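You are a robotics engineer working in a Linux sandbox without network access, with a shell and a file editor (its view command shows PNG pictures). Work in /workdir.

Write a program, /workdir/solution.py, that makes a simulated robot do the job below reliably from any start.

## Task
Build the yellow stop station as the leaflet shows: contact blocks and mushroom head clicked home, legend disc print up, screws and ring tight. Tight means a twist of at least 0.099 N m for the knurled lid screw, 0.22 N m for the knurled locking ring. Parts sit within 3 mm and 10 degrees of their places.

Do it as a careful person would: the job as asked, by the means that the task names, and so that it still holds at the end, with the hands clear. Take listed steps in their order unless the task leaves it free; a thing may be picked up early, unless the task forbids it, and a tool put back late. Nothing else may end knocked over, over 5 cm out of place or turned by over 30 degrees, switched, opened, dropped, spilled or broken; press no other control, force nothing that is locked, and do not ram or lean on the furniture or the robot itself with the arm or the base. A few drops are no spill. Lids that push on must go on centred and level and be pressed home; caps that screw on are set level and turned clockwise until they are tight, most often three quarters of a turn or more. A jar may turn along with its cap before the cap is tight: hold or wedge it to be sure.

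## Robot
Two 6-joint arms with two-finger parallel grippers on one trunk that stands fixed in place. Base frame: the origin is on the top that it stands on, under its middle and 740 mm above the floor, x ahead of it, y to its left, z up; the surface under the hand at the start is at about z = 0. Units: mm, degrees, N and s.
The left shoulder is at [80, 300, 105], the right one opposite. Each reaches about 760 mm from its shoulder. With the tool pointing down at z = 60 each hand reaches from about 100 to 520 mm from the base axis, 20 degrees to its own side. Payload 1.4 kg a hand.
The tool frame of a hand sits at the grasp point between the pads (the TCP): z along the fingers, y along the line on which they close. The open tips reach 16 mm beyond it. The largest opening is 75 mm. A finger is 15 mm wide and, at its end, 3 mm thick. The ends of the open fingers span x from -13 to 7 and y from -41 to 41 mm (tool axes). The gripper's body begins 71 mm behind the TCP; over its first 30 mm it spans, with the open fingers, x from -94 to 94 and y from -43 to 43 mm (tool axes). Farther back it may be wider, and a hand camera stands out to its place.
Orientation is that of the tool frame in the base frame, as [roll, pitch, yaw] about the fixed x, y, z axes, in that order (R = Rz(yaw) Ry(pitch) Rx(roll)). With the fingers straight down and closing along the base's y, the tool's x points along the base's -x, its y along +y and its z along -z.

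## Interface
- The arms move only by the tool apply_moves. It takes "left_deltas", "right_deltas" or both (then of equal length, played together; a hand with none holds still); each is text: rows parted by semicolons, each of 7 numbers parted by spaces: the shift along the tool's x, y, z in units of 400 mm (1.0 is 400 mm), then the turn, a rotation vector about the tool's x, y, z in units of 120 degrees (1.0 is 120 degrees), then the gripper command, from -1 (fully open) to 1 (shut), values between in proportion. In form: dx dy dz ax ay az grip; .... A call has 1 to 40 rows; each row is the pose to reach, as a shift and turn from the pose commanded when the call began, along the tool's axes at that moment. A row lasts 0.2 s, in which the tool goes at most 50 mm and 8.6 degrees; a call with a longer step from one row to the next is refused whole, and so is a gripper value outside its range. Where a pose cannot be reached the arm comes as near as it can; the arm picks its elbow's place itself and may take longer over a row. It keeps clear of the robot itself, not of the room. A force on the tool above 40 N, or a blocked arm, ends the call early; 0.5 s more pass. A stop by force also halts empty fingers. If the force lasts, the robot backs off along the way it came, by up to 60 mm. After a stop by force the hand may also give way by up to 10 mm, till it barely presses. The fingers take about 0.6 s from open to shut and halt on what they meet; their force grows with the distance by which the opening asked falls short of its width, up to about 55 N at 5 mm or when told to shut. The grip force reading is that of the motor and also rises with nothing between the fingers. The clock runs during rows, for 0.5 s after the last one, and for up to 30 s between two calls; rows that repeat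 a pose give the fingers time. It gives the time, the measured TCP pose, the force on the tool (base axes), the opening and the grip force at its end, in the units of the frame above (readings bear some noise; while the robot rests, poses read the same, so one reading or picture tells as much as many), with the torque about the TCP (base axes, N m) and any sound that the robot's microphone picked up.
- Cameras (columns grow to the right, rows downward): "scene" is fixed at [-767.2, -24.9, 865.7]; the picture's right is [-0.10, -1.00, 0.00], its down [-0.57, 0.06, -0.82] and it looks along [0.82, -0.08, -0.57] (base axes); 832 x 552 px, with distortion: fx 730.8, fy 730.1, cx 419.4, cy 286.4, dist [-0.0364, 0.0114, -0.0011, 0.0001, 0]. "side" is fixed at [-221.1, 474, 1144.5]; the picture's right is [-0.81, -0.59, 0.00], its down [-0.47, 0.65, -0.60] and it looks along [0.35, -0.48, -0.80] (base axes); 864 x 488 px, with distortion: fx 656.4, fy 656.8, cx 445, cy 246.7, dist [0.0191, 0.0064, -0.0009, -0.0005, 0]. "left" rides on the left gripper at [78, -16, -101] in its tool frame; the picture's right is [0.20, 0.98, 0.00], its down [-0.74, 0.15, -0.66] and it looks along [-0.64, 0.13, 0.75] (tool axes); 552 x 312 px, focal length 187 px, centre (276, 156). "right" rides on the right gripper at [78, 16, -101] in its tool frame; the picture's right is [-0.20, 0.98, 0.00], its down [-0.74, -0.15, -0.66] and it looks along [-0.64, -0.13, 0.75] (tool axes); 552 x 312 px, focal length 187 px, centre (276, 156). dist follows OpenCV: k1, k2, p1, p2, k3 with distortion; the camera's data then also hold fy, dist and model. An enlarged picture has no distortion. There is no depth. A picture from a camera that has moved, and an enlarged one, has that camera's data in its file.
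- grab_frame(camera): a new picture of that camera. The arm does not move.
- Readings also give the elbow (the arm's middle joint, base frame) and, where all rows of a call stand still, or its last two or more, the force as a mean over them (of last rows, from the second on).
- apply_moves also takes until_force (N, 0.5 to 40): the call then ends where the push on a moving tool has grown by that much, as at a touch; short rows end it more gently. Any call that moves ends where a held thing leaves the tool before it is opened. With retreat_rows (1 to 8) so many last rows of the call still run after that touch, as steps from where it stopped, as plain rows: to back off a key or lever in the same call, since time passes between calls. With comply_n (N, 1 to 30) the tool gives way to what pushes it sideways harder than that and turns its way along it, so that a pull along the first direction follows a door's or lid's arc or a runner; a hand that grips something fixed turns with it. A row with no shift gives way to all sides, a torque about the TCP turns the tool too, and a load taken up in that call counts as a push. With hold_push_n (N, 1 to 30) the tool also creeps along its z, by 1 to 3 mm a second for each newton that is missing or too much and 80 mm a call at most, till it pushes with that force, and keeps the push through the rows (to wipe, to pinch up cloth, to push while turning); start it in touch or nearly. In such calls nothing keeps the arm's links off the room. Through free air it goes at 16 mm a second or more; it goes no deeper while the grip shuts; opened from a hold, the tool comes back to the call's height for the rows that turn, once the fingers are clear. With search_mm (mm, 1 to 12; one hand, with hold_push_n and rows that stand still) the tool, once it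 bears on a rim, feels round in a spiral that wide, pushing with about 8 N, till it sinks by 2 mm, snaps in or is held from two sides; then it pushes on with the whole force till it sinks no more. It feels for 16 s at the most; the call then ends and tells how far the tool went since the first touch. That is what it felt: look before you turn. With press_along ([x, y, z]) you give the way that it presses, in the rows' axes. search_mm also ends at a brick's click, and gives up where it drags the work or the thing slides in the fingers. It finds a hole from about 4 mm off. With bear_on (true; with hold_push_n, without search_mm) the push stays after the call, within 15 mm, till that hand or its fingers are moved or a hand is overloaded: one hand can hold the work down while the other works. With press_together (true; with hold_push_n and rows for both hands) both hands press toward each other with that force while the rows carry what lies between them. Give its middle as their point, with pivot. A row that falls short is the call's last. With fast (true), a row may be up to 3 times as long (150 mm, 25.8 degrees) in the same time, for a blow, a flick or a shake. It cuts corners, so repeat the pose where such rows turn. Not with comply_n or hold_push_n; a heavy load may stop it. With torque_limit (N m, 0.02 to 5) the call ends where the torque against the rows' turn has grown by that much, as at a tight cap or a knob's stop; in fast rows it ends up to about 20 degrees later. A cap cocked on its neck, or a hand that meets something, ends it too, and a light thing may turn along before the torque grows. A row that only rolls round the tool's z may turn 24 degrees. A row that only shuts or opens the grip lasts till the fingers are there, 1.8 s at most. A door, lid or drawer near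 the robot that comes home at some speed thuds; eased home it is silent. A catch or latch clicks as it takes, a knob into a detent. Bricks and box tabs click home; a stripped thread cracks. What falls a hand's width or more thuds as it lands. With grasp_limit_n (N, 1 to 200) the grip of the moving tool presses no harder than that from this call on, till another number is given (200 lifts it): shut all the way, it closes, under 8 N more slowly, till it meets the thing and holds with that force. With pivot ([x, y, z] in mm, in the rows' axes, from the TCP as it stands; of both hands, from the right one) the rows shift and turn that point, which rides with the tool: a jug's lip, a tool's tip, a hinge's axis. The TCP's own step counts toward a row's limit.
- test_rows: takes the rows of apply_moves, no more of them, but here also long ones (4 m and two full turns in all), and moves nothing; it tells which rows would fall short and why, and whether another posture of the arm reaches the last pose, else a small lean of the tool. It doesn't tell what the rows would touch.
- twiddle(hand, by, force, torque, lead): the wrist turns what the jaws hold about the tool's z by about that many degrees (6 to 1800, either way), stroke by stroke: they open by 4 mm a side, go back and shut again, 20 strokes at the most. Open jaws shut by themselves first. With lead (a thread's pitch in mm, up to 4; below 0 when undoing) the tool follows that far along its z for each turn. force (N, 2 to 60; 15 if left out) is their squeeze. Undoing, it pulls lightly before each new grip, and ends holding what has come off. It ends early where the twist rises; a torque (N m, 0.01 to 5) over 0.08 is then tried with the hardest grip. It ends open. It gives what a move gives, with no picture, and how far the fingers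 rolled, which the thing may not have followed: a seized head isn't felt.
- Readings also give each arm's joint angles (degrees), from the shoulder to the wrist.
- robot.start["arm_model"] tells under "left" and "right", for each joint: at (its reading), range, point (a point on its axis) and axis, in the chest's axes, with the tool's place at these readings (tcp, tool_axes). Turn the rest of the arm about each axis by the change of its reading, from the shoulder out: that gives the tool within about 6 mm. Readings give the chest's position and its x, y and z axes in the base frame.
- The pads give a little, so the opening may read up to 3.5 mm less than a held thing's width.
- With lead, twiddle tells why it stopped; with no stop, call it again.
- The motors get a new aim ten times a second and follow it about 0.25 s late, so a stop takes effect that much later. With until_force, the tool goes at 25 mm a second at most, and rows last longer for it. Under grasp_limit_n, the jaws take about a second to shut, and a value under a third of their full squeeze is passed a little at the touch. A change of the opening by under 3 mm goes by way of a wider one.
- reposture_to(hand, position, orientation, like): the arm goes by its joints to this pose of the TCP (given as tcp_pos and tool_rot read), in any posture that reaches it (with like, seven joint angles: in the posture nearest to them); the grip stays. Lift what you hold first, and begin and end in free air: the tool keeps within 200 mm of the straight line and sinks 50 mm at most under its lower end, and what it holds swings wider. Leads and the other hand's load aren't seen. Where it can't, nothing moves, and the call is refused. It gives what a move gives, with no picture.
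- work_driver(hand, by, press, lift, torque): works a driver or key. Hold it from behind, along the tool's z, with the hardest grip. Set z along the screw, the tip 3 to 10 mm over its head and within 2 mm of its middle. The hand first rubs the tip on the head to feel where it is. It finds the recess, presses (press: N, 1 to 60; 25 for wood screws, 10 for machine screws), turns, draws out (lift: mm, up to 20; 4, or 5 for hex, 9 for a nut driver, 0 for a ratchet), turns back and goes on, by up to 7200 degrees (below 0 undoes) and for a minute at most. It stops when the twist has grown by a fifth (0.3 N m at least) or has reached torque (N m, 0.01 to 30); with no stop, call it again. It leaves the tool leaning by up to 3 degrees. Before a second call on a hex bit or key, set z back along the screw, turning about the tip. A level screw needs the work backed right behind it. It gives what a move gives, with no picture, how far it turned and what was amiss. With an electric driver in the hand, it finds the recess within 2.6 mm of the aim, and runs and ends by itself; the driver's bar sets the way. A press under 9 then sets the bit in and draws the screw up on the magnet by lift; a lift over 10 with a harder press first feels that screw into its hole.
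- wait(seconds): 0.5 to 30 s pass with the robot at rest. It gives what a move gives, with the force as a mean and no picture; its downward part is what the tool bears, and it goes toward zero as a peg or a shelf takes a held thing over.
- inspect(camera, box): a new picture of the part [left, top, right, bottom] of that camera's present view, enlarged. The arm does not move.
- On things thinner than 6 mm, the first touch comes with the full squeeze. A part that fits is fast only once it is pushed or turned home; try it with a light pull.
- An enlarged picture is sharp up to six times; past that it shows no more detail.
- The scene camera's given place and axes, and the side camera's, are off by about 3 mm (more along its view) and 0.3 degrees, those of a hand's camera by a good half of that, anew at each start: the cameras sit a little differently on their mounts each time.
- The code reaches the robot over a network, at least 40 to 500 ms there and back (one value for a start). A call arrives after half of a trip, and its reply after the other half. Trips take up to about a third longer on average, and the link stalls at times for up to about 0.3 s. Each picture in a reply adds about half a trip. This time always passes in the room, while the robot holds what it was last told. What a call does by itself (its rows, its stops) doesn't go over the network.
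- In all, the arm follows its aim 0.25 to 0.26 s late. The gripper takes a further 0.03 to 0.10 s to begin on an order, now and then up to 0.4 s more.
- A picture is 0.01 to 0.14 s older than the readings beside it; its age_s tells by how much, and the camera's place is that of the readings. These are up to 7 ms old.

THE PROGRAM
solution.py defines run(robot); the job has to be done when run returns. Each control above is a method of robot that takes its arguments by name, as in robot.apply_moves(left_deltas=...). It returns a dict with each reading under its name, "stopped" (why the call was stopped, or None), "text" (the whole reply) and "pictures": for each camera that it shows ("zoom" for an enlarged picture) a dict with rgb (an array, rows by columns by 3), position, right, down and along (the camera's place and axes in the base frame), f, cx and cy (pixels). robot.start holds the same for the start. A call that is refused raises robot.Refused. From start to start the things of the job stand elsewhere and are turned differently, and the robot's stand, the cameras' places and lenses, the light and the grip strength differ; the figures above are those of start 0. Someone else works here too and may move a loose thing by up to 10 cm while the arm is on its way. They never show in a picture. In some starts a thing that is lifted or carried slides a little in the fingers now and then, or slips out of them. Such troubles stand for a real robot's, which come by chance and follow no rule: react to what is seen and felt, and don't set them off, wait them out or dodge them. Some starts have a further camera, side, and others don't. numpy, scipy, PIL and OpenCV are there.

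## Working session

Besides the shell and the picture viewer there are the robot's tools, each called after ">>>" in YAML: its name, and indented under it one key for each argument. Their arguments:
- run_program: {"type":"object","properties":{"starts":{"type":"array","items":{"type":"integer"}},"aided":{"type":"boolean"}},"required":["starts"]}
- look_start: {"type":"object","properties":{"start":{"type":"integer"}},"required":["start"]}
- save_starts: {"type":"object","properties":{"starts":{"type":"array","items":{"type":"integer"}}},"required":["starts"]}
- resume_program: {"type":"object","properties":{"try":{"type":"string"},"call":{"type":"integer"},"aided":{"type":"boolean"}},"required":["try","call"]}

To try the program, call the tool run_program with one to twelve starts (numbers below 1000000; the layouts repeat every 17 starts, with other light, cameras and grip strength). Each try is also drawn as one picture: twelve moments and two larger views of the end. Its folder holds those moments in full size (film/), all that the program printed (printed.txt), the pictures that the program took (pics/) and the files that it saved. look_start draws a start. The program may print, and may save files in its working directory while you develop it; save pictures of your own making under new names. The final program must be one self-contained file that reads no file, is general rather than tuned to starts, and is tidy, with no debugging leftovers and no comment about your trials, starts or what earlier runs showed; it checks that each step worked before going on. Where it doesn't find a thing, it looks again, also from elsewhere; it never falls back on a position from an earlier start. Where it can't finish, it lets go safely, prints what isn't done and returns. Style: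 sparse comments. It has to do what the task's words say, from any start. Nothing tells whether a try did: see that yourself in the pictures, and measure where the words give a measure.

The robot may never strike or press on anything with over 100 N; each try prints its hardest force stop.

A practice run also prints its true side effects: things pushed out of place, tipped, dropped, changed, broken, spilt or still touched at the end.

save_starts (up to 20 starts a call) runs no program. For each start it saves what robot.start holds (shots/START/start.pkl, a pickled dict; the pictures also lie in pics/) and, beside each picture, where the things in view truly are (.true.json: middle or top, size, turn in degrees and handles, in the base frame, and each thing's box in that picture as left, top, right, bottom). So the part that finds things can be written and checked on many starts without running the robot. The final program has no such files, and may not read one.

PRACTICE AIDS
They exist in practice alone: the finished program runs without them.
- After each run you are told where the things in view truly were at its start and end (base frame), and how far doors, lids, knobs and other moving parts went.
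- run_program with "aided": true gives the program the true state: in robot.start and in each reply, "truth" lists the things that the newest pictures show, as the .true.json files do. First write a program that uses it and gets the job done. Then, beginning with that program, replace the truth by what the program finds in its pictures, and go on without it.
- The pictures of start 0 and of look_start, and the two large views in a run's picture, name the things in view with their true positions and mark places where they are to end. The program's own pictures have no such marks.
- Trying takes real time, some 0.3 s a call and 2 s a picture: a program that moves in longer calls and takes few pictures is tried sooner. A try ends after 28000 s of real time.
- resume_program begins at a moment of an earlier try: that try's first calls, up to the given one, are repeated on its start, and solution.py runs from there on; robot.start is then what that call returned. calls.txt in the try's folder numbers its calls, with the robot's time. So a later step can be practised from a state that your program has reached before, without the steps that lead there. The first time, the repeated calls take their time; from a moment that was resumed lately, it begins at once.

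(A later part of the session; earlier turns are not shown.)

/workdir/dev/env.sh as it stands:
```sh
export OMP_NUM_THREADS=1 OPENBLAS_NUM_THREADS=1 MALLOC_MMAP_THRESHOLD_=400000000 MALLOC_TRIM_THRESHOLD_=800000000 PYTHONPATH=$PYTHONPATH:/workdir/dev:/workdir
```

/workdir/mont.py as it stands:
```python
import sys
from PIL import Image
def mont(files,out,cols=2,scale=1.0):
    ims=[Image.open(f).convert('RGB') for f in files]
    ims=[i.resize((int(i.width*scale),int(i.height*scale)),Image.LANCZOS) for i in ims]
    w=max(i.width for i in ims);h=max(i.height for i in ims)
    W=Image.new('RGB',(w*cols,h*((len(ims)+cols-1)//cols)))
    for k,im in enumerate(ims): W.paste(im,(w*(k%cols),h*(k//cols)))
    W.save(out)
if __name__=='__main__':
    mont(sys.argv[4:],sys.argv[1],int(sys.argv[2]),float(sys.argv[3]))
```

```bash
cd /workdir && cat src/e_arm.py src/c_vision.py
```

```text
# ---------------------------------------------------------------------------------------------- the arms

SLACK = np.array([0.33, 0.5, 0.62, 0.47, 0.48, 0.42])  # how far friction lets each joint lag its command
STIFFNESS = np.radians([80, 80, 80, 10, 10, 10])  # N m a degree
ROCK = SLACK * [1, 1, -1, 1, 1, 1]
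DRIFT = np.diag(np.square([0.7, 0.7, 0.7, 0.18, 0.18, 0.18]))  # what the arm's model leaves unexplained
PLAY = np.square([[0.12]])


def eased(length):
    """Shares of a way, one a row, that start and end gently and never step more than 1 / length."""
    rows = int(np.ceil(length + 1.5 * np.sqrt(min(length, 4)) + 0.2))
    speed = np.minimum(np.minimum(np.arange(1, rows + 1), np.arange(rows, 0, -1)), 3.0)
    return np.cumsum(speed) / speed.sum()


class Arm(Camera):
    """An arm with its hand camera. Poses are true ones; joint angles are those that the motors read."""

    def __init__(self, world, side):
        super().__init__(world, side, (1.7, 1.7, 5, 0.2, 0.2, 0.2))
        self.offsets, self.stand = self.belief.add([1.5, 1.2, 1.5, 2.5, 2.5, 3.5]), self.belief.add([10, 8, 7])
        self.sag, self.play, self.drift = self.belief.add([0.2]), self.belief.add([0.12]), self.belief.add(np.zeros(6))
        self.belief.fade(self.drift, 0, DRIFT)
        self.joints, self.grip, self.load, self.chances = None, -1.0, None, 0
        self.met = self.clicked = False
        self.barred = []  # postures that proved hard to get to
        self.read(world.robot.start)
        self.command, self.parked = forward(side, self.joints), self.joints
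        self.bracket = inv(self.command) @ self.given

    def read(self, reply):
        self.reply = reply
        axes = Rotation.from_euler("xyz", reply[self.name + "_tool_rot"], degrees=True).as_matrix()
        joints = inverse(self.name, frame(axes, reply[self.name + "_tcp_pos"]))
        if self.joints is not None:
            self.belief.fade(self.drift, np.exp(-abs(joints - self.joints).sum() / 60 - 0.02), DRIFT)
            self.belief.fade(self.play, 0.3, PLAY)
        self.joints, self.gap = joints, reply[self.name + "_finger_gap"]

    def errors(self, q):
        x = self.belief.mean
        return x[self.offsets] + x[self.play] * np.eye(6)[0] + x[self.sag] * self.lever(q)

    @staticmethod
    def lever(q):
        return np.sin(np.radians(q[..., 1:2])) * 2 * np.eye(6)[1]

    @property
    def cargo(self):
        """Points all over the held part, in the tool frame."""
        return move(self.load.local, self.load.kind.balls) if self.load else ()

    def pose_at(self, q):
        x = self.belief.mean
        return shift(*x[self.stand]) @ forward(self.name, q + self.errors(q)) @ twist(x[self.drift])

    def joints_for(self, pose):
        x = self.belief.mean
        q = inverse(self.name, shift(*-x[self.stand]) @ pose @ inv(twist(x[self.drift])))
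        return q - self.errors(q)

    @property
    def pose(self):
        return self.pose_at(self.joints)

    @property
    def eye(self):
        return self.pose @ self.bracket @ twist(self.belief.mean[self.mount])

    def terms(self, pose, hand=None):
        if hand is self:
            return super().terms(pose)
        J = -jacobian(self.name, self.joints + self.errors(self.joints),
                      shift(*-self.belief.mean[self.stand]) @ pose)
        return super().terms(pose) + [
            (self.offsets, J), (self.play, J[:, :1]), (self.sag, J @ self.lever(self.joints)[:, None]),
            (self.stand, -np.eye(6, 3) @ pose[:3, :3].T), (self.drift, -adjoint(inv(pose) @ self.pose))]

    def loosen(self):
        self.belief.widen(self.drift, 10 * DRIFT)

    def find_fingers(self):
        """Measures how the camera sits on the hand."""
        model, terms = finger_model(self.gap), self.terms(self.pose, self)
        view = self.shoot_at(move(self.pose, [(6, s * self.gap / 2, z) for s in (1, -1) for z in (12, -25)]), 12)
        fit = Fit(view, model, inv(self.eye) @ self.pose, self.belief.predict(terms))
        debug_fit(self, view, None, fit, fit.support > 0.7)  #dbg
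        if fit.support > 0.7:
            self.belief.update(terms, fit)
        return fit.support > 0.7

    def send(self, path, **options):
        """Commands joint angles, one set a row. Tells whether all rows were played."""
        if np.isnan(path).any():
            raise Trouble("a pose is out of reach")
        robot, gap = self.world.robot, untwist(inv(self.command) @ forward(self.name, path[0]))
        lead_in = int(max(norm(gap[:3]) / 40, norm(gap[3:]) / 7.5) / (3 if options.get("fast") else 1))
        path = np.r_[np.linspace(self.commanded, path[0], lead_in + 2)[1:-1], path]
        for k in range(0, len(path), 40):
            poses = forward(self.name, path[k:k + 40])
            rows = [np.r_[untwist(inv(self.command) @ M) / np.repeat([400, 120], 3), self.grip] for M in poses]
            text = ";".join(" ".join(f"{v:.6f}" for v in row) for row in rows)
            try:
                self.read(robot.apply_moves(**{self.name + "_deltas": text}, **options))
            except robot.Refused as refusal:
                raise Trouble(f"a move was refused: {refusal}") from refusal
            text = self.reply["text"]
            self.clicked |= bool(re.search(r"heard:.*(snap|click)", text))
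            self.world.popped |= bool(re.search(r"heard:.*pop", text))
            self.barred += [self.joints] * ("would meet" in text)
            played = not self.reply["stopped"] and "out of reach" not in text
            self.command = poses[-1] if played else forward(self.name, self.joints)
            debug_send(self, played)  #dbg
            if self.load and (self.gap < 1 or "left the tool" in text):
                thing, self.load = self.load, None
                thing.lose(fallen=True)
                raise Trouble(f"the {thing.kind.name} slipped out of the fingers")
            if not played:
                return False
        return True

    @property
    def commanded(self):
        return inverse(self.name, self.command)

    def rows_along(self, path, speed=1.0):
        """Rows along densely spaced joint angles, each joint commanded ahead by its friction."""
        poses = forward(self.name, path)
        steps = np.maximum(norm(np.diff(poses[:, :3, 3], axis=0), axis=1) / 38,
                           norm(np.diff(poses[:, :3, :3], axis=0), axis=(1, 2)) / 0.15)
        way = np.r_[0, np.cumsum(np.maximum(steps, abs(np.diff(path, axis=0)).max(1) / 9) / speed + 1e-9)]
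        rows = np.stack([np.interp(eased(way[-1]) * way[-1], way, angles) for angles in path.T], 1)
        return rows + SLACK * np.tanh(np.diff(rows, axis=0, prepend=path[:1]) / 0.05)

    def learn(self, goal):
        """Puts half of what a free move has missed down to sag, which later commands then make up for."""
        self.command = forward(self.name, self.commanded + 0.5 * np.clip(self.joints - goal, -2 * SLACK, 2 * SLACK))

    def line(self, start, end):
        path = self.joints_for(np.array([blend(start, end, share) for share in np.linspace(0, 1, 12)]))
        if np.isnan(path).any():
            raise Trouble("a pose is out of reach")
        return np.clip(path, LOWEST + 0.8, HIGHEST - 0.8)

    def glide(self, *poses, speed=0.4):
        """Moves the tool along straight lines through the poses."""
        lines = [self.line(a, b) for a, b in zip((self.pose,) + poses, poses)]
        if self.send(np.concatenate([self.rows_along(line, speed) for line in lines])):
            self.learn(lines[-1][-1])

    def settle(self, pose, rows=12):
        """Rocks the joints about a nearby pose, less and less, so that friction leaves them in its middle."""
        goal = np.clip(self.joints_for(pose), LOWEST + 1, HIGHEST - 1)
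        swing = np.linspace(1.7, 0.7, rows) * (-1)**np.arange(rows)
        if self.send(goal + np.r_[swing, 0][:, None] * ROCK):
            self.learn(goal)

    def travel(self, goal, gap=None):
        """Goes round whatever is in the way to a pose or to joint angles, with the fingers at a gap."""
        goal = self.joints_for(goal) if np.ndim(goal) == 2 else goal
        if np.isnan(goal).any():
            raise Trouble("a pose is out of reach")
        path = Space(self.world, self).route(np.clip(goal, LOWEST + 1, HIGHEST - 1), self.gap, self.cargo)
        if not self.send(self.rows_along(path, 0.7 if self.load else 1.0)):
            raise Trouble("the arm was stopped on its way")
        self.learn(path[-1])
        if gap is not None and not self.load:
            self.open(gap)

    def sink(self, pose, speed=12.0):
        """Moves slowly to a pose with rocking joints, so that what the hand holds can find its own way."""
        path, rows = self.line(self.pose, pose), 4 + int(norm((pose - self.pose)[:3, 3]) / (0.2 * speed))
        shares = np.minimum(np.arange(1, rows + 1) / (rows - 3), 1)
        path = np.stack([np.interp(shares, np.linspace(0, 1, len(path)), angles) for angles in path.T], 1)
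        path += 0.5 * SLACK * np.tanh((path[-1] - path[0]) / 0.3)
        return self.send(np.r_[path + 0.9 * (-1)**np.arange(rows)[:, None] * ROCK, path[-1:]])

    def lowest_tip(self, pose):
        corners = move(pose, list(itertools.product((6, -6), (self.gap / 2, -self.gap / 2), [TIP])))
        return corners[corners[:, 2].argmin()]

    def feel_table(self, pose):
        """Touches the table under a pose with the fingertips, which tells how high the hand is."""
        for depth in (3, 6):
            played = self.sink(shift(z=-depth - self.lowest_tip(pose)[2]) @ pose)
            tip = self.lowest_tip(self.pose)
            log("  table", depth, tip[2])  #dbg
            if not played or tip[2] > 3:
                return
            if tip[2] > 1.5 - depth:
                return self.belief.observe(self.belief.matrix(self.terms(shift(*tip))[1:])[2], tip[2], 0.3)

    def lead(self, point, force):
        """How far the commands have to run ahead of the joints to press straight down on a point."""
        J = jacobian(self.name, self.joints + self.errors(self.joints), shift(*point - self.belief.mean[self.stand]))
        return -force / 1000 * np.degrees(J[2]) / STIFFNESS

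    def press(self, point, force):
        """Presses on a point that the tool already bears on, then lets up to a light push."""
        start, lead = self.commanded, self.lead(point, force)
        lead += SLACK * np.tanh(lead)
        shares = np.r_[np.linspace(0.12, 1, 8), 1, 1][:, None]
        self.send(np.clip(start + shares * (self.joints + lead - start), LOWEST, HIGHEST))
        log("  press", force, "F", self.reply.get(self.name + "_mean force"), "z %.1f" % self.pose[2, 3], sounds(self.reply))  #dbg
        self.send(np.linspace(self.commanded, self.joints + 0.3 * lead, 4)[1:])

    def open(self, gap):
        grip = float(np.clip(1 - gap / 37.5, -1, 1))
        if grip != self.grip:
            self.grip = grip
            self.send([self.commanded])

    def shut(self, force=200):
        self.grip = 1.0
        self.send([self.commanded], grasp_limit_n=force)
# ---------------------------------------------------------------------------------------------- outline fitting


def features(rgb):
    """Log brightness and two colour opponents, which shadows leave nearly unchanged."""
    r, g, b = np.moveaxis(np.asarray(rgb, np.float32), -1, 0)
    total = r + g + b + 60
    return np.stack([np.log(0.3 * r + 0.59 * g + 0.11 * b + 15), 4 * (r - g) / total, 2 * (r + g - 2 * b) / total], -1)


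def expected_contrasts():
    f = features(list(COLOURS.values()))
    steps = f[:, None] - f[None]
    steps[..., 0] = np.sign(steps[..., 0]) * np.maximum(abs(steps[..., 0]) - 0.3, 0)
    return steps


CONTRAST = expected_contrasts()


def picture_pose(picture):
    axes = Rotation.from_matrix(np.c_[picture["right"], picture["down"], picture["along"]]).as_matrix()
    return frame(axes, picture["position"])


class View:
    def __init__(self, picture):
        self.rgb, self.focal = picture["rgb"], picture["f"]
        self.centre, self.size = np.array([picture["cx"], picture["cy"]]) - 0.5, np.array(self.rgb.shape[1::-1])
        self.colours = cv2.GaussianBlur(np.float32(self.rgb), (0, 0), 0.7)
        self.features = features(self.colours)

    def project(self, points):
        return points[..., :2] / np.maximum(points[..., 2:], 1) * self.focal + self.centre

    def rays(self, pixels):
        return np.c_[(np.asarray(pixels) - self.centre) / self.focal, np.ones(len(pixels))]

    def sample(self, pixels):
        u, v = np.moveaxis(pixels.astype(np.float32), -1, 0)
        return cv2.remap(self.colours, u, v, cv2.INTER_LINEAR, borderMode=cv2.BORDER_REPLICATE)

    def sample_at(self, points, image, outside):
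        """An image's values where a table of points appears."""
        u, v = np.moveaxis(np.clip(self.project(points), -9, 9999).astype(np.float32), -1, 0)
        return cv2.remap(image, u, v, cv2.INTER_LINEAR, borderValue=(outside,) * 4)


class Outline:
    """Points on the edges of a model that a view should show, each with the contrast to expect there."""

    def __init__(self, view, model, pose, others, spacing):
        self.view, edges, owner = view, model.edges, model.owner
        facing = model.normals @ inv(pose)[:3, 3] > model.offsets
        a, b = facing[edges[:, 2]], facing[edges[:, 3]]
        sharp = (model.normals[edges[:, 2]] * model.normals[edges[:, 3]]).sum(1) < 0.6
        corners = move(pose, model.points)
        e = np.flatnonzero(((a != b) | (a & b & sharp & (model.crease[owner] > 0))) & (model.weight[owner] > 0)
                           & (corners[edges[:, :2], 2].min(1) > 20))
        along = view.project(corners[edges[e, 1]]) - view.project(corners[edges[e, 0]])
        length = np.minimum(norm(along, axis=1), 2000) + 1e-9
        marks = np.arange(spacing / 2, length.sum(), spacing)
        k = np.searchsorted(np.cumsum(length), marks)
        rest, e = ((np.cumsum(length)[k] - marks) / length[k])[:, None], e[k]
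        points, solid = model.points[edges[e, 0]] * rest + model.points[edges[e, 1]] * (1 - rest), owner[e]
        pixels, normals = view.project(move(pose, points)), along[k, ::-1] * [1, -1] / norm(along[k], axis=1)[:, None]
        normals *= np.sign(((pixels - view.project(move(pose, model.centres))[solid]) * normals).sum(1))[:, None]

        rays = view.rays(np.r_[pixels - 1.2 * normals, pixels + 1.2 * normals])
        depth, hit, face = model.cast(pose, rays)
        material = np.where(hit < 0, MATERIAL["table"], model.material[hit])
        for other, other_pose in others:
            other_depth, other_hit, _ = other.cast(other_pose, rays)
            nearer = other_depth < depth
            depth[nearer], hit[nearer], material[nearer] = other_depth[nearer], -1, other.material[other_hit[nearer]]
        (inner, outer), depth, face = material.reshape(2, -1), np.minimum(depth, 1e6).reshape(2, -1), np.split(face, 2)
        shown = (hit[:len(e)] == solid) & (depth[1] > move(pose, points)[:, 2] - 2.5)
        shown &= ((pixels > 3) & (pixels < view.size - 4)).all(1)
        folded = ((face[0] * face[1]).sum(1) < 0.6) | (abs(depth[0] - depth[1]) > 2.5)
        free = (inner == outer) | (inner == MATERIAL["unknown"]) | (outer == MATERIAL["unknown"])
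        contrast = CONTRAST[outer, inner]
        size = norm(contrast, axis=1)
        weight = model.weight[solid] * np.where(inner == outer, model.crease[solid] * folded,
                                                np.where(free, 0.6, np.minimum(size / 0.4, 1)))
        k = shown & (weight > 0.05)
        self.points, self.normals, self.weight, self.free = points[k], normals[k], weight[k], free[k]
        self.contrast = contrast[k] / (size[k, None] + 1e-9)
        self.level = np.where(self.free, 0.03, np.clip(0.05 * size[k], 0.022, 0.07))

    def pixels(self, pose):
        return self.view.project(move(pose, self.points))

    def response(self, gradient):
        signed = np.maximum((gradient * self.contrast[:, None]).sum(2), 0)
        return np.where(self.free[:, None], norm(gradient, axis=2), signed) / self.level[:, None]

    def best_slide(self, pose, reach):
        """The pose slid across the picture, by up to reach pixels, to where the edges match best."""
        step = max(2.0, reach / 18)
        grid = np.arange(-np.ceil(reach / step), np.ceil(reach / step) + 1) * step
        slides = np.stack(np.meshgrid(grid, grid), -1).reshape(-1, 2)
        at, out = self.pixels(pose)[:, None] + slides, 0.75 * step * self.normals[:, None]
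        r = self.response((features(self.view.sample(at + out)) - features(self.view.sample(at - out))) / 3)
        score = self.weight @ (r * r / (1 + r * r)) * (1 - 0.15 * (slides**2).sum(1) / reach**2)
        return shift(*slides[score.argmax()] * move(pose, self.points)[:, 2].mean() / self.view.focal) @ pose

    def find_edges(self, pose, reach):
        """Edges lie where the plain colours change fastest; the features tell how well they suit the model."""
        pixels, steps = self.pixels(pose), np.arange(-reach - 1.0, reach + 2)
        profile = self.view.sample(pixels[:, None] + steps[:, None] * self.normals[:, None])
        slope, looks = norm(profile[:, 2:] - profile[:, :-2], axis=2), features(profile)
        r = self.response((looks[:, 3:-1] - looks[:, 1:-3]) / 2)
        a, b, c = slope[:, :-2], slope[:, 1:-1], slope[:, 2:]
        peaks = np.where((b > a) & (b >= c) & (r > 0.4), r, 0)
        k = np.argsort(-peaks, 1)[:, :4]
        a, b, c, height = (np.take_along_axis(x, k, 1) for x in (a, b, c, peaks))
        fine = np.clip((a - c) / (2 * np.minimum(a - 2 * b + c, -1e-6)), -0.5, 0.5)
        self.found = (pixels * self.normals).sum(1)[:, None] + steps[2:-2][k] + fine
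        self.strength = height**2 / (1 + height**2) * np.sqrt(height / (height[:, :1] + 1e-9))

    def misses(self, pose):
        return self.found - (self.pixels(pose) * self.normals).sum(1)[:, None]

    def pull(self, pose, sigma):
        """Information matrix and vector of the found edges, for a twist of the model in its own axes."""
        miss, X = self.misses(pose), move(pose, self.points)
        share = self.strength * np.exp(-0.5 * (miss / sigma)**2)
        total = share.sum(1)
        weight = self.weight * total / (total + 0.15) / (4 * sigma**2)
        slide = np.c_[self.normals, -(self.normals * X[:, :2]).sum(1) / X[:, 2]] * (self.view.focal / X[:, 2:])
        J = np.c_[slide @ pose[:3, :3], np.radians(np.cross(self.points, slide @ pose[:3, :3]))]
        return J.T @ (J * weight[:, None]), J.T @ (weight * (share * miss).sum(1) / (total + 1e-12))

    def support(self, pose):
        matched = (self.strength * np.exp(-0.5 * (self.misses(pose) / 1.5)**4)).max(1)
        return float(matched @ self.weight / self.weight.sum())


class Fit:
    """A model's pose in a view, from a guess and its covariance. support is the share of its outline found.
    blur is how many mm larger or smaller than its model the thing may look."""

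    def __init__(self, view, model, guess, covariance, others=(), start=None, blur=0.2):
        self.guess, self.pose = guess, guess if start is None else start
        self.support = self.length = self.surprise = 0.0
        self.covariance, precision = covariance, inv(covariance)
        middle = guess @ shift(*model.middle)
        ray, scale = middle[:3, 3] @ guess[:3, :3], view.focal / max(middle[2, 3], 20)
        bias = np.diag(np.square([0.1, 0.1, 0.1, 0.3, 0.3, 0.3]))
        bias[:3, :3] += np.outer(ray, ray) * (blur / min(model.size, 50))**2
        across = np.eye(2, 3) @ (np.eye(3) - np.outer(middle[:3, 3], [0, 0, 1]) / middle[2, 3]) @ guess[:3, :3]
        across = across @ adjoint(shift(*-model.middle))[:3]
        reach = 3 * scale * np.sqrt(np.linalg.eigvalsh(across @ covariance @ across.T)[-1])
        for sigma in ([None] if reach > 5 and start is None else []) + [4, 2.5, 1.5, 0.8]:
            self.outline = Outline(view, model, self.pose, others, 4.0 if sigma else 6.0)
            if len(self.outline.points) < 8:
                return
            if sigma is None:
                self.pose = self.outline.best_slide(self.pose, reach)
                continue
            self.outline.find_edges(self.pose, int(2.5 * sigma + 2))
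            for _ in range(4):
                H, g = self.outline.pull(self.pose, sigma)
                temper = inv(np.eye(6) + H @ bias)
                self.covariance = inv(temper @ H + precision)
                back = untwist(inv(self.pose) @ guess)
                self.pose = self.pose @ twist(self.covariance @ (temper @ g + precision @ back))
        self.support, self.length = self.outline.support(self.pose), 4 * self.outline.weight.sum() / scale
        error = untwist(inv(guess) @ self.pose)
        self.surprise = np.sqrt(error @ precision @ error)
```

```bash
cd /workdir && cp -r src old/src_ctx10 && ls runs | tail -30 && D=$(ls -d runs/*start4029 | tail -1) && ls $D | head && head -90 $D/log.txt | cut -c1-200
```

```text
051_start3013
052_start3012
053_start9
054_start9
055_start4000
055_start4001
055_start4002
055_start4003
055_start4004
055_start4005
055_start4006
055_start4007
055_start4008
055_start4009
055_start4010
055_start4011
056_start4012
056_start4020
057_start4013
057_start4014
057_start4015
057_start4016
057_start4021
057_start4027
057_start4029
057_start4030
057_start4031
057_start4032
057_start4033
057_start4037
calls.txt
film.png
fits
log.txt
printed.txt
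solution.py
START 4029 layout 0 ['scene', 'side']
  leaflet [531.4   53.91 -44.94] [0.64 0.87]
    rec scene base [ 279. -138.   30.] merit 0.98 [ 304.12 -138.88   -4.5 ] up [-0. -0.  1.] 
  fit001 scene base ok s=0.98 z=0.8 len=714 [ 0.15 -0.28 -4.88 -0.01  0.19  0.05]  
    rec scene lid [ 294. -306.   25.] merit 0.76 [ 303.89 -321.32    1.48] up [-0.    0.01  1.  ] 
  fit002 scene lid ok s=0.68 z=0.8 len=420 [ 0.33 -0.28  1.09  0.09  0.12 -0.02]  
    rec scene legend disc [ 546. -177.   31.] merit 0.93 [ 551.7  -175.81   30.06] up [-0. -0.  1.] 
  fit003 scene legend disc ok s=0.89 z=0.2 len=162 [ 0.43 -0.04 -0.26 -0.    0.04  0.  ]  
    rec scene mushroom head [192.  30.  17.] merit 0.00
    rec scene mushroom head [141. -99.  17.] merit 0.00
    rec scene red block [186.  27.  22.] merit 0.90 [192.53  32.    -0.52] up [-0.01  0.    1.  ] 
  fit004 scene red block ok s=0.81 z=0.6 len=169 [-0.09  0.03 -0.67  0.04  0.1  -0.04]  
    rec scene red block [138. -96.  22.] merit 0.96 [140.2  -97.46  -0.43] up [ 0.01 -0.    1.  ] 
  fit005 scene red block ok s=0.90 z=0.7 len=175 [ 0.01 -0.01 -0.5  -0.06 -0.1   0.04]  
    rec scene green block [234. -33.  22.] merit 0.92 [245.98 -28.47  -0.32] up [-0.01 -0.    1.  ] 
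  fit006 scene green block ok s=0.86 z=0.5 len=174 [ 0.    0.03 -0.32 -0.    0.09  0.  ]  
    rec scene screw [ 492. -300.    8.] merit 0.94 [ 489.93 -307.28    7.86] up [-1.  0. -0.] 
  fit007 scene screw ok s=0.91 z=0.1 len=127 [-0.12 -0.04 -0.   -0.06  0.01 -0.  ]  
    rec scene screw [ 120. -222.    8.] merit 0.90 [ 117.48 -216.28    7.92] up [-1. -0. -0.] 
  fit008 scene screw ok s=0.90 z=0.0 len=119 [-0.06  0.19  0.02 -0.07 -0.01 -0.  ]  
    rec scene grommet [336.  -3.  10.] merit 0.92 [343.34  -1.5    0.19] up [-0.  0.  1.] 
  fit009 scene grommet ok s=0.87 z=0.1 len=129 [-0.1  -0.16 -0.02  0.01  0.01  0.02]  
    rec scene grommet [ 174. -249.   10.] merit 0.91 [ 179.93 -251.39    0.01] up [ 0. -0.  1.] 
  fit010 scene grommet ok s=0.86 z=0.1 len=130 [-0.01 -0.03 -0.03 -0.   -0.01 -0.01]  
    rec scene ring [ 486. -324.   10.] merit 0.00
    rec scene ring [480. -96.  10.] merit 0.00
    rec scene ring [ 447. -489.   10.] merit 0.00
    rec side base [ 294. -117.   30.] merit 0.96 [ 305.12 -133.85   -3.93] up [0. 0. 1.] 
  fit011 side base ok s=0.94 z=0.8 len=673 [ 2.43 -0.51 -4.56  0.17 -0.08  0.13]  
    rec side mushroom head [105.  39.  17.] merit 0.88 [105.17  37.72   0.27] up [0. 0. 1.] 
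  fit012 side mushroom head ok s=0.83 z=0.1 len=123 [-0.01 -0.05  0.2   0.02  0.    0.  ]  
    rec side ring [ 519. -150.   10.] merit 0.00
    rec side ring [ 495. -111.   10.] merit 0.00
    rec side ring [318.  42.  10.] merit 0.00
  fit013 right fingers ok s=0.97 z=0.8 len=185 [-0.89 -0.39  2.66 -0.04  0.06  0.02]  
  fit014 right fingers ok s=0.95 z=0.5 len=205 [-0.07 -0.01  0.11 -0.02  0.03  0.01]  
  fit015 right base ok s=0.62 z=2.1 len=831 [-6.2  -0.43 -4.85  2.83  2.8  -2.14]  
    rec right legend disc [ 516. -186.   31.] merit 0.00
    rec right legend disc [ 447. -297.   31.] merit 0.00
    rec right mushroom head [180.  51.  17.] merit 0.00
    rec right screw [ 477. -312.    8.] merit 0.92 [ 475.11 -317.81    7.48] up [-1.    0.   -0.02] 
  fit016 right screw ok LOOSE s=0.88 z=3.3 len=169 [  3.37  10.12 -15.36  -1.66   0.69   0.98]  
    rec right screw [ 579. -204.    8.] merit 0.00
    rec right grommet [330. -15.  10.] merit 0.87 [332.82 -10.19  -0.4 ] up [0.   0.01 1.  ] 
  fit017 right grommet ok LOOSE s=0.83 z=2.5 len=143 [ 1.77 13.04 -3.76  1.26  0.05  0.96]  
    rec right grommet [ 444. -102.   10.] merit 0.00
    rec right grommet [ 393. -258.   10.] merit 0.00
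    rec right grommet [ 534. -207.   10.] merit 0.00
    rec right ring [315. -63.  10.] merit 0.00
    rec right ring [ 486. -327.   10.] merit 0.00
    rec right ring [ 378. -147.   10.] merit 0.00
  fit018 right base ok LOOSE s=0.59 z=1.8 len=823 [ 4.57 -0.41  3.    0.07  0.72  0.3 ]  
    rec right legend disc [ 543. -189.   31.] merit 0.79 [ 539.06 -180.66   25.38] up [-0.03 -0.01  1.  ] 
  fit019 right legend disc ok LOOSE s=0.72 z=2.7 len=206 [-8.42 -5.9  -6.96 -0.4   1.58 -0.59]  
    rec right mushroom head [105.  18.  17.] merit 0.96 [97.53 27.91 -0.3 ] up [-0.   -0.01  1.  ] 
  fit020 right mushroom head ok s=0.94 z=2.7 len=143 [-8.92 -9.63  0.   -0.3   0.09  1.48]  
    rec right grommet [345.  -9.  10.] merit 0.94 [346.07  -3.82   0.22] up [ 0. -0.  1.] 
  fit021 right grommet ok s=0.91 z=1.2 len=129 [-1.16 -3.38  0.27 -0.03 -0.05 -0.35]  
    rec right grommet [ 459. -102.   10.] merit 0.00
    rec right grommet [126.  18.  10.] merit 0.00
    rec right grommet [-21.  87.  10.] merit 0.00
    rec right ring [-3. 69. 10.] merit 0.00
    rec right ring [477. -93.  10.] merit 0.00
  fit022 right base ok s=0.56 z=2.3 len=825 [-4.78  1.04 -0.48 -0.18  0.31  0.25]  
    rec right legend disc [ 519. -192.   31.] merit 0.60 [ 533.11 -180.1    28.39] up [-0.01  0.01  1.  ] 
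    rec right screw [ 306. -417.    8.] merit 0.00
    rec right screw [ 252. -324.    8.] merit 0.00
    rec right screw [ 579. -213.    8.] merit 0.00
    rec right ring [ 282. -216.   10.] merit 0.00
    rec right ring [ 324. -399.   10.] merit 0.00
    rec right ring [ 465. -102.   10.] merit 0.00
  fit023 right base ok s=0.52 z=2.0 len=793 [ 1.16  0.49  1.4  -0.05  0.23 -0.02]  
    rec right legend disc [ 522. -189.   31.] merit 0.76 [ 533.9  -181.74   27.99] up [-0.02 -0.01  1.  ] 
  fit024 right legend disc ok LOOSE s=0.81 z=2.4 len=130 [-3.84 -2.49 -6.82 -0.48  1.43 -0.13]  
    rec right mushroom head [189.  57.  17.] merit 0.00
    rec right red block [189.  51.  22.] merit 0.00
    rec right red block [189.  24.  22.] merit 0.00
    rec right green block [234. -33.  22.] merit 0.89 [240.1  -32.9    2.08] up [0.   0.01 1.  ] 
  fit025 right green block ok s=0.88 z=3.4 len=207 [ 2.1   9.21  1.49  0.29 -0.05  0.38]  
    rec right screw [ 495. -309.    8.] merit 0.88 [ 489.87 -312.34    8.48] up [-1. -0.  0.] 
  fit026 right screw ok s=0.83 z=1.5 len=157 [-0.64 -1.99  1.63  0.7   0.03 -0.06]  
    rec right ring [ 636. -186.   10.] merit 0.00
    rec right ring [ 402. -252.   10.] merit 0.89 [ 392.86 -251.37    0.13] up [-0. -0.  1.] 
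  fit027 right ring ok s=0.83 z=0.3 len=104 [ 0.09 -0.03  0.07 -0.03  0.06  0.  ]  
    best_of holder [0.09 0.08 0.54 0.6  0.16 0.11 0.1  0.07 0.05 0.05]
  fit028 scene holder ok s=0.60 z=2.4 len=262 [-4.1   3.29  1.87 -0.22  0.32  2.09]  
    best_of holder [0.12 0.13 0.57 0.58 0.16 0.06 0.06 0.05 0.08 0.08]
  fit029 side holder ok s=0.58 z=1.9 len=239 [-2.25  3.93 -1.48  0.07 -0.04  1.83]  
    best_of holder [0.13 0.13 0.13 0.1  0.28 0.2  0.17 0.15 0.14 0.16]
  fit030 right holder ok s=0.28 z=1.6 len=198 [-0.04 -0.95 -1.64 -0.23  0.13 -2.54]  
```

```bash
cd /workdir && cat src/g_planning.py
```

```text
# ---------------------------------------------------------------------------------------------- planning

# Balls that cover an arm: the link that carries each, its place there and its radius.
ARM_BALLS = np.array([
    (0, 0, 0, -60, 42), (1, 0, 0, 0, 50), (1, 0, 0, 90, 40), (1, 0, 0, 180, 40), (2, 0, 0, 0, 52), (2, 45, 0, 55, 50),
    (2, 120, 0, 60, 36), (2, 180, 0, 60, 36), (3, 0, 0, 0, 44), (4, 0, 0, 0, 42), (4, 0, 0, 55, 42),
    (6, -44, 0, -120, 41), (6, 84, 16, -107, 22), (6, 25, 8, -107, 14), (6, 55, 12, -107, 14)]
    + [(6, x, y, -80, 23) for x in (-76, -44, -12) for y in (-30, 0, 30)])
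FINGER_BALLS = np.array([(x, r + inner, z, r) for z, front, back, count, inner, r in (
    (12.6, 4.7, -4.7, 3, 0, 1.5), (6, 4.3, -9.5, 3, 0, 2), (-2, 3.6, -15.5, 3, 0, 2.6), (-12, 2.8, -23.5, 4, 0.5, 3.6),
    (-25, 0, -35, 3, 0.5, 6.5), (-42, -3, -50, 3, 0.5, 11), (-58, -7, -65, 3, 0.5, 14))
    for x in np.linspace(front, back, count)])
MAST = [post(60, 0, 50), post(48, 50, 110), post(32, 0, 520, shift(z=90) @ turn("y", -21))]
FOOTINGS = [slab(19, 102, y - 110, y + 110, 0, 58) for y in (300, -300)]  # as the robot keeps clear of them
HOME, TUCKED = np.array([0.0, -15, 100, 68, 90, 0]), np.array([0.0, -27, 119, 66, 90, 0])
STRETCHED = 22  # the elbow's angle at which the arm has next to no reach left
FAR = 20.0


def arm_balls(arm, q, gap, load=()):
    """Centres and radii of the balls that cover an arm in some postures, and the points that it carries."""
    frames = shift(*arm.belief.mean[arm.stand]) @ links(arm.name, q + arm.errors(q))
    places = np.c_[ARM_BALLS[:, 1:4] * [1, 1 if arm.name == "right" else -1, 1], np.ones(len(ARM_BALLS))]
    centres = [np.einsum("nsij,sj->nsi", frames[:, ARM_BALLS[:, 0], :3], places)]
    finger = FINGER_BALLS[:, :3] + np.reshape(gap, (-1, 1, 1)) * [0, 0.5, 0]
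    centres += [move(frames[:, 6], points) for points in (finger, finger * [1, -1, 1], np.reshape(load, (-1, 3)))]
    return np.concatenate(centres, 1), np.r_[ARM_BALLS[:, 4], np.tile(FINGER_BALLS[:, 3], 2), np.ones(len(load))]


class Space:
    """The room that one arm has to move in. later: once the other arm has made way."""

    def __init__(self, world, arm, without=(), later=False):
        self.arm, other = arm, world.other(arm)
        centres, radii = arm_balls(other, (other.parked if later else other.joints)[None], other.gap)
        bodies = MAST + FOOTINGS + [Body(shift(*c), np.zeros(3), 0, r + 10) for c, r in zip(centres[0], radii) if r > 4]
        for thing in world.known():
            if thing.hand is not arm and thing not in without:
                bodies += carried(thing.bodies, thing.pose)
        poses, self.half, self.corner, self.ball = (np.array(column) for column in zip(*bodies))
        self.centres, self.axes = poses[:, :3, 3], poses[:, :3, :3]

    def distance(self, centres, radii):
        """From each ball to the nearest body, up to FAR."""
        bound = norm(self.half, axis=1) + self.ball + FAR
        squares = (centres**2).sum(1)[:, None] - 2 * centres @ self.centres.T + (self.centres**2).sum(1)
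        i, j = np.nonzero(squares < (bound + radii[:, None])**2)
        d = abs(np.einsum("ni,nij->nj", centres[i] - self.centres[j], self.axes[j])) - self.half[j]
        flat = d[:, :2] + self.corner[j, None]
        d = np.c_[norm(np.maximum(flat, 0), axis=1) + np.minimum(flat.max(1), 0) - self.corner[j], d[:, 2]]
        gaps = np.full(len(centres), FAR)
        np.minimum.at(gaps, i, norm(np.maximum(d, 0), axis=1) + np.minimum(d.max(1), 0) - self.ball[j] - radii[i])
        return gaps

    def clearance(self, q, gap, load=()):
        gap, gaps = np.broadcast_to(gap, len(q)), [np.zeros(0)]
        for k in range(0, len(q), 100):
            centres, radii = arm_balls(self.arm, q[k:k + 100], gap[k:k + 100], load)
            own = norm(centres[:, 11:, None] - centres[:, None, :4], axis=3) - radii[11:, None] - radii[:4]
            centres, radii = centres[:, 2:], radii[2:]
            room = self.distance(centres.reshape(-1, 3), np.tile(radii, len(centres))).reshape(len(centres), -1)
            height = centres[..., 2] - radii + 2.5 * (radii < 2.1)  # the fingertips may touch the table
            gaps.append(np.minimum(np.minimum(room, height).min(1), own.min((1, 2)) - 5))
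        return np.concatenate(gaps)

    def blocks_view(self, tools, points):
        """Whether something stands between the hand camera at each tool pose and each point."""
        rays = np.linspace(points, (tools @ self.arm.bracket)[:, :3, 3], 9)[1:5].reshape(-1, 3)
        return self.distance(rays, np.zeros(len(rays))).reshape(4, -1).min(0) < 0

    def strain(self, ways, gap):
        """How awkward each way is; a way is a few tool poses, the first one at the work. inf if it can't be gone."""
        q = self.arm.joints_for(ways)
        margin = np.minimum(np.minimum(q - LOWEST, HIGHEST - q).min(2), (q[..., 2] - STRETCHED) / 2).min(0)
        cost, k = np.full(len(margin), np.inf), np.flatnonzero(margin > 2)
        gap, clear = np.broadcast_to(gap, len(margin)), np.full(len(margin), FAR)
        for step in q:
            clear[k] = np.minimum(clear[k], self.clearance(step[k], gap[k]))
            k = k[clear[k] > 0.7]
        cost[k] = 4 * np.exp(-margin[k] / 5) + 3 * np.exp(-clear[k] / 1.5) + ((q[0, k, 4:] - [90, 0])**2) @ [2e-4, 3e-5]
        cost[k] += 20 * np.exp((STRETCHED - q[:, k, 2].min(0)) / 6)
        for joints in self.arm.barred:
            cost[k] += 12 * np.exp(-((q[:, k] - joints)**2).sum(2).min(0) / 200)
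        return cost

    def route(self, goal, gap, load=()):
        """Densely spaced joint angles from where the arm is to the goal."""
        start, rng = self.arm.joints, np.random.default_rng(0)
        ends = self.clearance(np.array([start, goal]), gap, load)
        lifts = [q + np.outer((0, 0.15, 0.3, 0.6, 1), (HOME - q) * [0, 1, 1, 1, 1, 0]) for q in (start, goal)]
        detours = [(a, b) for a in lifts[0] for b in lifts[1]]
        detours.sort(key=lambda via: abs(np.diff([start, *via, goal], axis=0))[:, :4].sum())
        for _ in range(150):
            scatter = rng.normal(size=(2, 6)) * [15, 15, 15, 20, 15, 25] * rng.random()
            detours.append(np.clip([lift[rng.integers(5)] for lift in lifts] + scatter, LOWEST + 20, HIGHEST - 3))
        best, best_path = -np.inf, None
        for via in detours:
            corners = np.array([start, *via, goal])
            path = np.concatenate([np.linspace(a, b, 1 + int(abs((b - a) * [1, 1, 1, 1, 0.6, 0.3]).max() / 1.2), False)
                                   for a, b in zip(corners, corners[1:])] + [[goal]])
            tips = forward(self.arm.name, path)[:, :3, 3]
            wanted = np.minimum(ends[:, None] - 1 + 0.12 * norm(tips - tips[[0, -1], None], axis=2), 14).min(0)
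            spare = (self.clearance(path, gap, load) - wanted).min()
            if spare > best:
                best, best_path = spare, path
            if spare >= 0:
                break
        if best < -4 or ends[1] < -2:
            self.arm.barred.append(goal)
            raise Trouble("there is no free way for the arm")
        return best_path


def approach(poses, rise=12.0, back=30.0):
    return np.stack([poses, shift(z=rise / 2) @ poses, shift(z=rise) @ poses, shift(z=rise) @ poses @ shift(z=-back)])


def leaning(poses):
    return np.degrees(np.arctan2(-poses[..., 2, 0], -poses[..., 2, 2]))


def bent(tools, skew, up, gap, give):
    """Tool poses turned about the vertical through the pads, raised, and drawn back till the tips clear the table."""
    pads = (tools @ PADS)[..., :3, 3].T
    tools = shift(z=up) @ shift(*pads) @ turn("z", skew) @ shift(*-pads) @ tools
    x, y, z, height = (tools @ shift(z=TIP))[..., 2, :].T
    back = np.clip((6 * abs(x) + (gap / 2 + 3) * abs(y) - height - 0.5) / np.hypot(x, z), 0, give) / np.hypot(x, z)
    return tools @ shift(back * x, 0, back * z)


def opening(grasp, skew=0):
    return min(grasp.width + 10 + 19 * np.tan(np.radians(abs(skew))), 75)


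# Heights above a place: where the fingers let go, where the part can first touch, and where it is well clear.
Place = collections.namedtuple("Place", "pose release entry clear lean force")
# Ways to bend a grasp that doesn't fit as it is: degrees to turn it about the vertical and mm to raise it.
MAKESHIFTS = [(s * skew, 0) for skew in (8, 15, 25, 35, 45, 55, 65) for s in (1, -1)]
MAKESHIFTS += [(skew, up) for skew in (0, 15, -15) for up in (2, 4, 6)] + [(0, 0)]
LET_FALL = 5  # from how high a part may be let go over the table


def grasp_costs(space, kind, grasps, poses, place=None, makeshift=None):
    """For each pose of a part, each grasp and each of the part's like turns, the cost of holding it so."""
    skew, up = makeshift or (0, 0)
    tools = poses[:, None, None] @ kind.turns @ np.array([g.pose for g in grasps])[:, None]
    cost = 14 * abs(tools[..., 2, 1]) + abs(skew) / 10 + 1.5 * up
    cost += [[g.cost / 2 if abs(skew) <= g.skew and up < g.width / 2 else np.inf] for g in grasps]
    gaps = np.zeros(cost.shape) + [[g.width + 5 if place else opening(g, skew)] for g in grasps]
    gives = np.zeros(cost.shape) + [[g.give] for g in grasps]
    usable = (abs(tools[..., 2, 1]) < (0.75 if makeshift else 0.1)) & (tools[..., 2, 2] < -0.5) & (cost < np.inf)
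    if place:
        usable &= [[g.cost < ROUGH] for g in grasps]
        cost += np.polyval([1.5, 0, 1, 0], np.square((leaning(tools) - place.lean) / 20))
        ways = approach(shift(z=place.release) @ tools[usable], place.clear - place.release, 0)
    else:
        cost += np.square((leaning(tools) - 10) / 50)
        ways = approach(bent(tools[usable], skew, up, gaps[usable], gives[usable]))
        cost[usable] += 6 * space.blocks_view(ways[2], (tools[usable] @ PADS)[:, :3, 3])
    cost[usable] += np.max([space.strain(ways, gaps[usable] - less) for less in ((0, 6) if place else (0,))], 0)
    return np.where(usable, cost, np.inf)


def fitting_costs(space, kind, grasps, places, makeshift=None):
    """For each place, grasp and like turn, the cost of putting a part in."""
    station = space.arm.world.station.pose
    costs = [grasp_costs(space, kind, grasps, (station @ place.pose)[None], place, makeshift)[0] for place in places]
    return np.array(costs) + norm(station[:3, 3] - SHOULDER[space.arm.name]) / 100


def free_spots(world, thing, count=6):
    """Places on the table, well apart, where a part can be set down."""
    hull = ConvexHull(world.ground).equations
    grid = np.stack(np.meshgrid(np.arange(60, 520, 12.0), np.arange(-500, 500, 12.0), [14.0]), -1).reshape(-1, 3)
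    grid = grid[(grid[:, :2] @ hull[:, :2].T + hull[:, 2]).max(1) < -15]
    size = norm(move(thing.kind.rests[0], thing.kind.balls)[:, :2], axis=1).max()
    space = Space(world, world.arms[0], [thing], later=True)
    room = space.distance(grid, np.full(len(grid), size + 15)) + 15
    reach = np.array([norm((grid - SHOULDER[arm.name])[:, :2], axis=1) for arm in world.arms])
    merit = np.where(room > 6, room - abs(reach - 270).min(0) / 8, -np.inf)
    spots = []
    for bonus in [-reach.max(0) / 3] + [0] * (count - 1):
        if merit.max() > -np.inf:
            spots.append(grid[(merit + bonus).argmax(), :2])
            merit[norm(grid[:, :2] - spots[-1], axis=1) < 90] = -np.inf
    return spots


def stopovers(world, thing, spaces, ends):
    """Poses on the table, the costs for each arm and grasp of putting a part there, and of the rest of the way."""
    kind = thing.kind
    rests = [rest for rest in kind.rests if kind.bottom(rest) < 1][:None if thing.fallen else 1]
    poses = np.array([shift(*spot) @ yaw @ rest for spot in free_spots(world, thing, 4 if len(rests) > 1 else 6)
                      for rest in rests for yaw in kind.yaws(rest, 22.5)])
    if not len(poses):
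        raise Trouble("there is no room on the table")
    picks, falls = (np.stack([grasp_costs(space, kind, kind.grasps, shift(z=up) @ poses).min(2) for space in spaces], 1)
                    for up in (0, LET_FALL))
    puts = np.minimum(picks, falls + 2)
    hops = np.array([(pick + puts).min((1, 2)) for pick in picks])
    hops += norm(poses[:, None, :2, 3] - poses[:, :2, 3], axis=2) / 300
    rest = (picks + ends).min((1, 2))
    for _ in range(3):
        rest = np.minimum(rest, (hops + rest + 5).min(1))
    return poses, puts, rest + 5 + norm(poses[:, :2, 3] - thing.pose[:2, 3], axis=1) / 300


def choose_grasp(world, thing, places):
    """How the cheapest way to one of the places begins: arm, grasp, makeshift, and whether it leads straight there."""
    kind, spaces = thing.kind, [Space(world, arm, [thing], later=True) for arm in world.arms]
    ends = np.array([fitting_costs(space, kind, kind.grasps, places).min((0, 2)) for space in spaces])
    for variants in ([None], [None] + MAKESHIFTS):
        picks = np.array([[grasp_costs(space, kind, kind.grasps, thing.pose[None], None, variant)[0]
                           + 2 * (not space.arm.met) + 4 * bool(variant) for space in spaces] for variant in variants])
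        picks += world.whims(picks.shape[:3])[..., None]
        if picks.min() < 9:
            break
    total = (picks[0].min(2) + ends)[None]
    if picks.min() < np.inf and not total.min() < ends.min() + 7:
        _, puts, rest = stopovers(world, thing, spaces, ends)
        total = np.r_[total, [picks.min((0, 3)) + (puts + np.minimum(rest, 99)[:, None, None]).min(0)]]
    if total.min() == np.inf:
        raise Trouble(f"no grasp brings the {kind.name} to its place")
    detour, side, index = np.unravel_index(total.argmin(), total.shape)
    picks = picks[:None if detour else 1, side, index]
    variant, like = np.unravel_index(picks.argmin(), picks.shape)
    grasp = kind.grasps[index]._replace(pose=kind.turns[like] @ kind.grasps[index].pose)
    log("  plan", kind.name, thing.pose[:3, 3], world.arms[side].name, "total %.1f" % total.min(), "via table" if detour else "direct", "lean %.0f" % leaning(thing.pose @ grasp.pose), "w", grasp.width, grasp.cost, variants[variant], "tilt %.2f" % (thing.pose @ grasp.pose)[2, 1], "up", thing.pose[2, :3], "askew" * thing.askew)  #dbg
    return world.arms[side], grasp, variants[variant] or (0, 0), not detour


def choose_place(world, arm, places):
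    """The place that the held part is best put in, and in which of its like turns."""
    held = [Grasp(inv(arm.load.local), arm.gap)]
    costs = fitting_costs(Space(world, arm), arm.load.kind, held, places, (0, 0))[:, 0]
    index, like = np.unravel_index((costs + world.whims(costs.shape) / 2).argmin(), costs.shape)
    log("  target", index, "%.1f" % costs.min())  #dbg
    return (places[index], arm.load.kind.turns[like]) if costs.min() < 22 else (None, None)


def choose_stopover(world, arm, places):
    """A pose on the table for the held part. If it is held so that no rest can be reached, any low pose."""
    thing, kind, space = arm.load, arm.load.kind, Space(world, arm)
    spaces = [Space(world, either, [thing], later=True) for either in world.arms]
    held = [Grasp(inv(thing.local), arm.gap)]
    ends = np.array([fitting_costs(either, kind, kind.grasps, places).min((0, 2)) for either in spaces])
    poses, _, rest = stopovers(world, thing, spaces, ends)
    anyhow = np.array([shift(*spot) @ pinch(2, azimuth, 12) @ thing.local
                       for spot in free_spots(world, thing) for azimuth in (-45, 0, 45)])
    anyhow = shift(z=np.maximum(2 - kind.bottom(anyhow), 0)) @ anyhow
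    poses = np.concatenate([poses, shift(z=LET_FALL) @ poses, anyhow])
    rest = np.r_[np.minimum(rest, 99), np.minimum(rest, 99) + 2, np.full(len(anyhow), 90)]
    costs = grasp_costs(space, kind, held, poses, None, (0, 0))[:, 0] + rest[:, None]
    index, like = np.unravel_index(costs.argmin(), costs.shape)
    log("  target table", poses[index][:3, 3], "up", poses[index][2, :3], "%.1f" % costs.min(), "rest %.1f" % rest[index])  #dbg
    if costs.min() == np.inf:
        raise Trouble(f"the {kind.name} can't be set down as it is held")
    return poses[index] @ kind.turns[like]
```

```bash
cd /workdir && for d in runs/05[1-7]*; do echo -n "$(basename $d) "; grep -E "fit[0-9]+ (right|left) base" $d/log.txt | head -4 | sed -E 's/.*(right|left) base (ok|BAD)( LOOSE)? s=([0-9.]+) z=([0-9.]+).*/\4\/\5\3/' | tr '\n' ' '; echo -n " | min: "; grep -E "fit[0-9]+ (right|left) base" $d/log.txt | sed -E 's/.* s=([0-9.]+) .*/\1/' | sort -n | head -3 | tr '\n' ' '; echo; done; . dev/env.sh; python3 mont.py /tmp/m.png 2 1 runs/057_start4029/fits/015.jpg runs/057_start4029/fits/018.jpg runs/057_start4029/fits/001.jpg runs/057_start4029/fits/011.jpg
```

```text
051_start3008 0.89/0.8 0.97/0.5 0.95/1.6 0.88/1.4  | min: 0.61 0.63 0.63 
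051_start3011 0.90/0.6 0.97/0.6 0.94/1.4 0.91/1.1  | min: 0.69 0.70 0.70 
051_start3012 0.87/1.0 0.97/0.3 0.95/1.1 0.93/0.7  | min: 0.87 0.93 0.95 
051_start3013 0.91/1.6 0.96/0.6 0.94/0.6 0.94/0.9  | min: 0.67 0.67 0.67 
052_start3012  | min: 
053_start9  | min: 
054_start9  | min: 
055_start4000 0.95/1.3 0.93/1.0 0.93/0.7 0.95/0.7  | min: 0.64 0.66 0.67 
055_start4001 0.95/1.0 0.92/0.5 0.93/1.5 0.90/0.8  | min: 0.55 0.70 0.72 
055_start4002 0.96/1.9 0.93/1.3 0.92/1.1 0.95/0.7  | min: 0.44 0.47 0.55 
055_start4003 0.93/0.9 0.93/1.3 0.90/1.2 0.91/1.0  | min: 0.60 0.62 0.62 
055_start4004 0.94/0.8 0.91/0.8 0.92/1.5 0.90/0.7  | min: 0.65 0.65 0.67 
055_start4005 0.91/1.4 0.95/1.8 0.93/1.1 0.87/1.0  | min: 0.61 0.64 0.65 
055_start4006 0.88/1.5 0.91/1.2 0.95/1.7 0.92/0.9  | min: 0.65 0.66 0.66 
055_start4007 0.94/1.5 0.90/1.2 0.93/1.5 0.88/1.6  | min: 0.71 0.72 0.73 
055_start4008 0.87/1.8 0.96/1.6 0.92/0.9 0.93/1.3  | min: 0.67 0.67 0.67 
055_start4009 0.88/1.6 0.95/0.9 0.94/0.6 0.87/0.6  | min: 0.60 0.63 0.64 
055_start4010 0.83/1.8 0.91/0.8 0.95/1.3 0.88/0.9  | min: 0.63 0.66 0.66 
055_start4011 0.90/0.9 0.97/0.5 0.94/1.4 0.90/1.3  | min: 0.68 0.71 0.71 
056_start4012 0.60/2.4 0.93/3.2 LOOSE 0.90/2.5 LOOSE 0.94/2.2 LOOSE  | min: 0.60 0.90 0.93 
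056_start4020 0.94/0.9 0.93/1.4 0.91/1.3 0.91/1.1  | min: 0.91 0.91 0.93 
057_start4013 0.87/2.4 0.92/1.8 0.96/0.8 0.92/1.8  | min: 0.66 0.70 0.70 
057_start4014 0.89/1.0 0.96/0.8 0.94/1.2 0.91/0.8  | min: 0.64 0.66 0.66 
057_start4015 0.85/1.1 0.96/0.7 0.95/1.0 0.94/0.8  | min: 0.67 0.68 0.69 
057_start4016 0.92/1.6 0.94/0.5 0.93/0.9 0.94/0.9  | min: 0.68 0.68 0.70 
057_start4021 0.94/0.9 0.92/0.8 0.91/1.5 0.90/0.9  | min: 0.66 0.70 0.70 
057_start4027 0.87/1.8 0.93/0.6 0.97/1.2 0.87/0.9  | min: 0.75 0.77 0.77 
057_start4029 0.62/2.1 0.59/1.8 LOOSE 0.56/2.3 0.52/2.0  | min: 0.38 0.52 0.56 
057_start4030 0.90/2.4 0.94/1.2 0.96/0.9 0.93/1.4  | min: 0.72 0.74 0.74 
057_start4031 0.90/0.6 0.96/0.9 0.94/1.3 0.90/0.9  | min: 0.67 0.69 0.70 
057_start4032 0.91/0.8 0.96/1.1 0.95/1.2 0.93/0.8  | min: 0.67 0.72 0.73 
057_start4033 0.92/1.5 0.95/0.4 0.93/1.0 0.95/0.8  | min: 0.67 0.67 0.67 
057_start4037 0.95/0.9 0.94/1.2 0.92/1.7 0.91/0.9  | min: 0.58 0.63 0.64 grep: runs/052_start3012/log.txt: No such file or directory
grep: runs/052_start3012/log.txt: No such file or directory
grep: runs/053_start9/log.txt: No such file or directory
grep: runs/053_start9/log.txt: No such file or directory
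grep: runs/054_start9/log.txt: No such file or directory
grep: runs/054_start9/log.txt: No such file or directory
```

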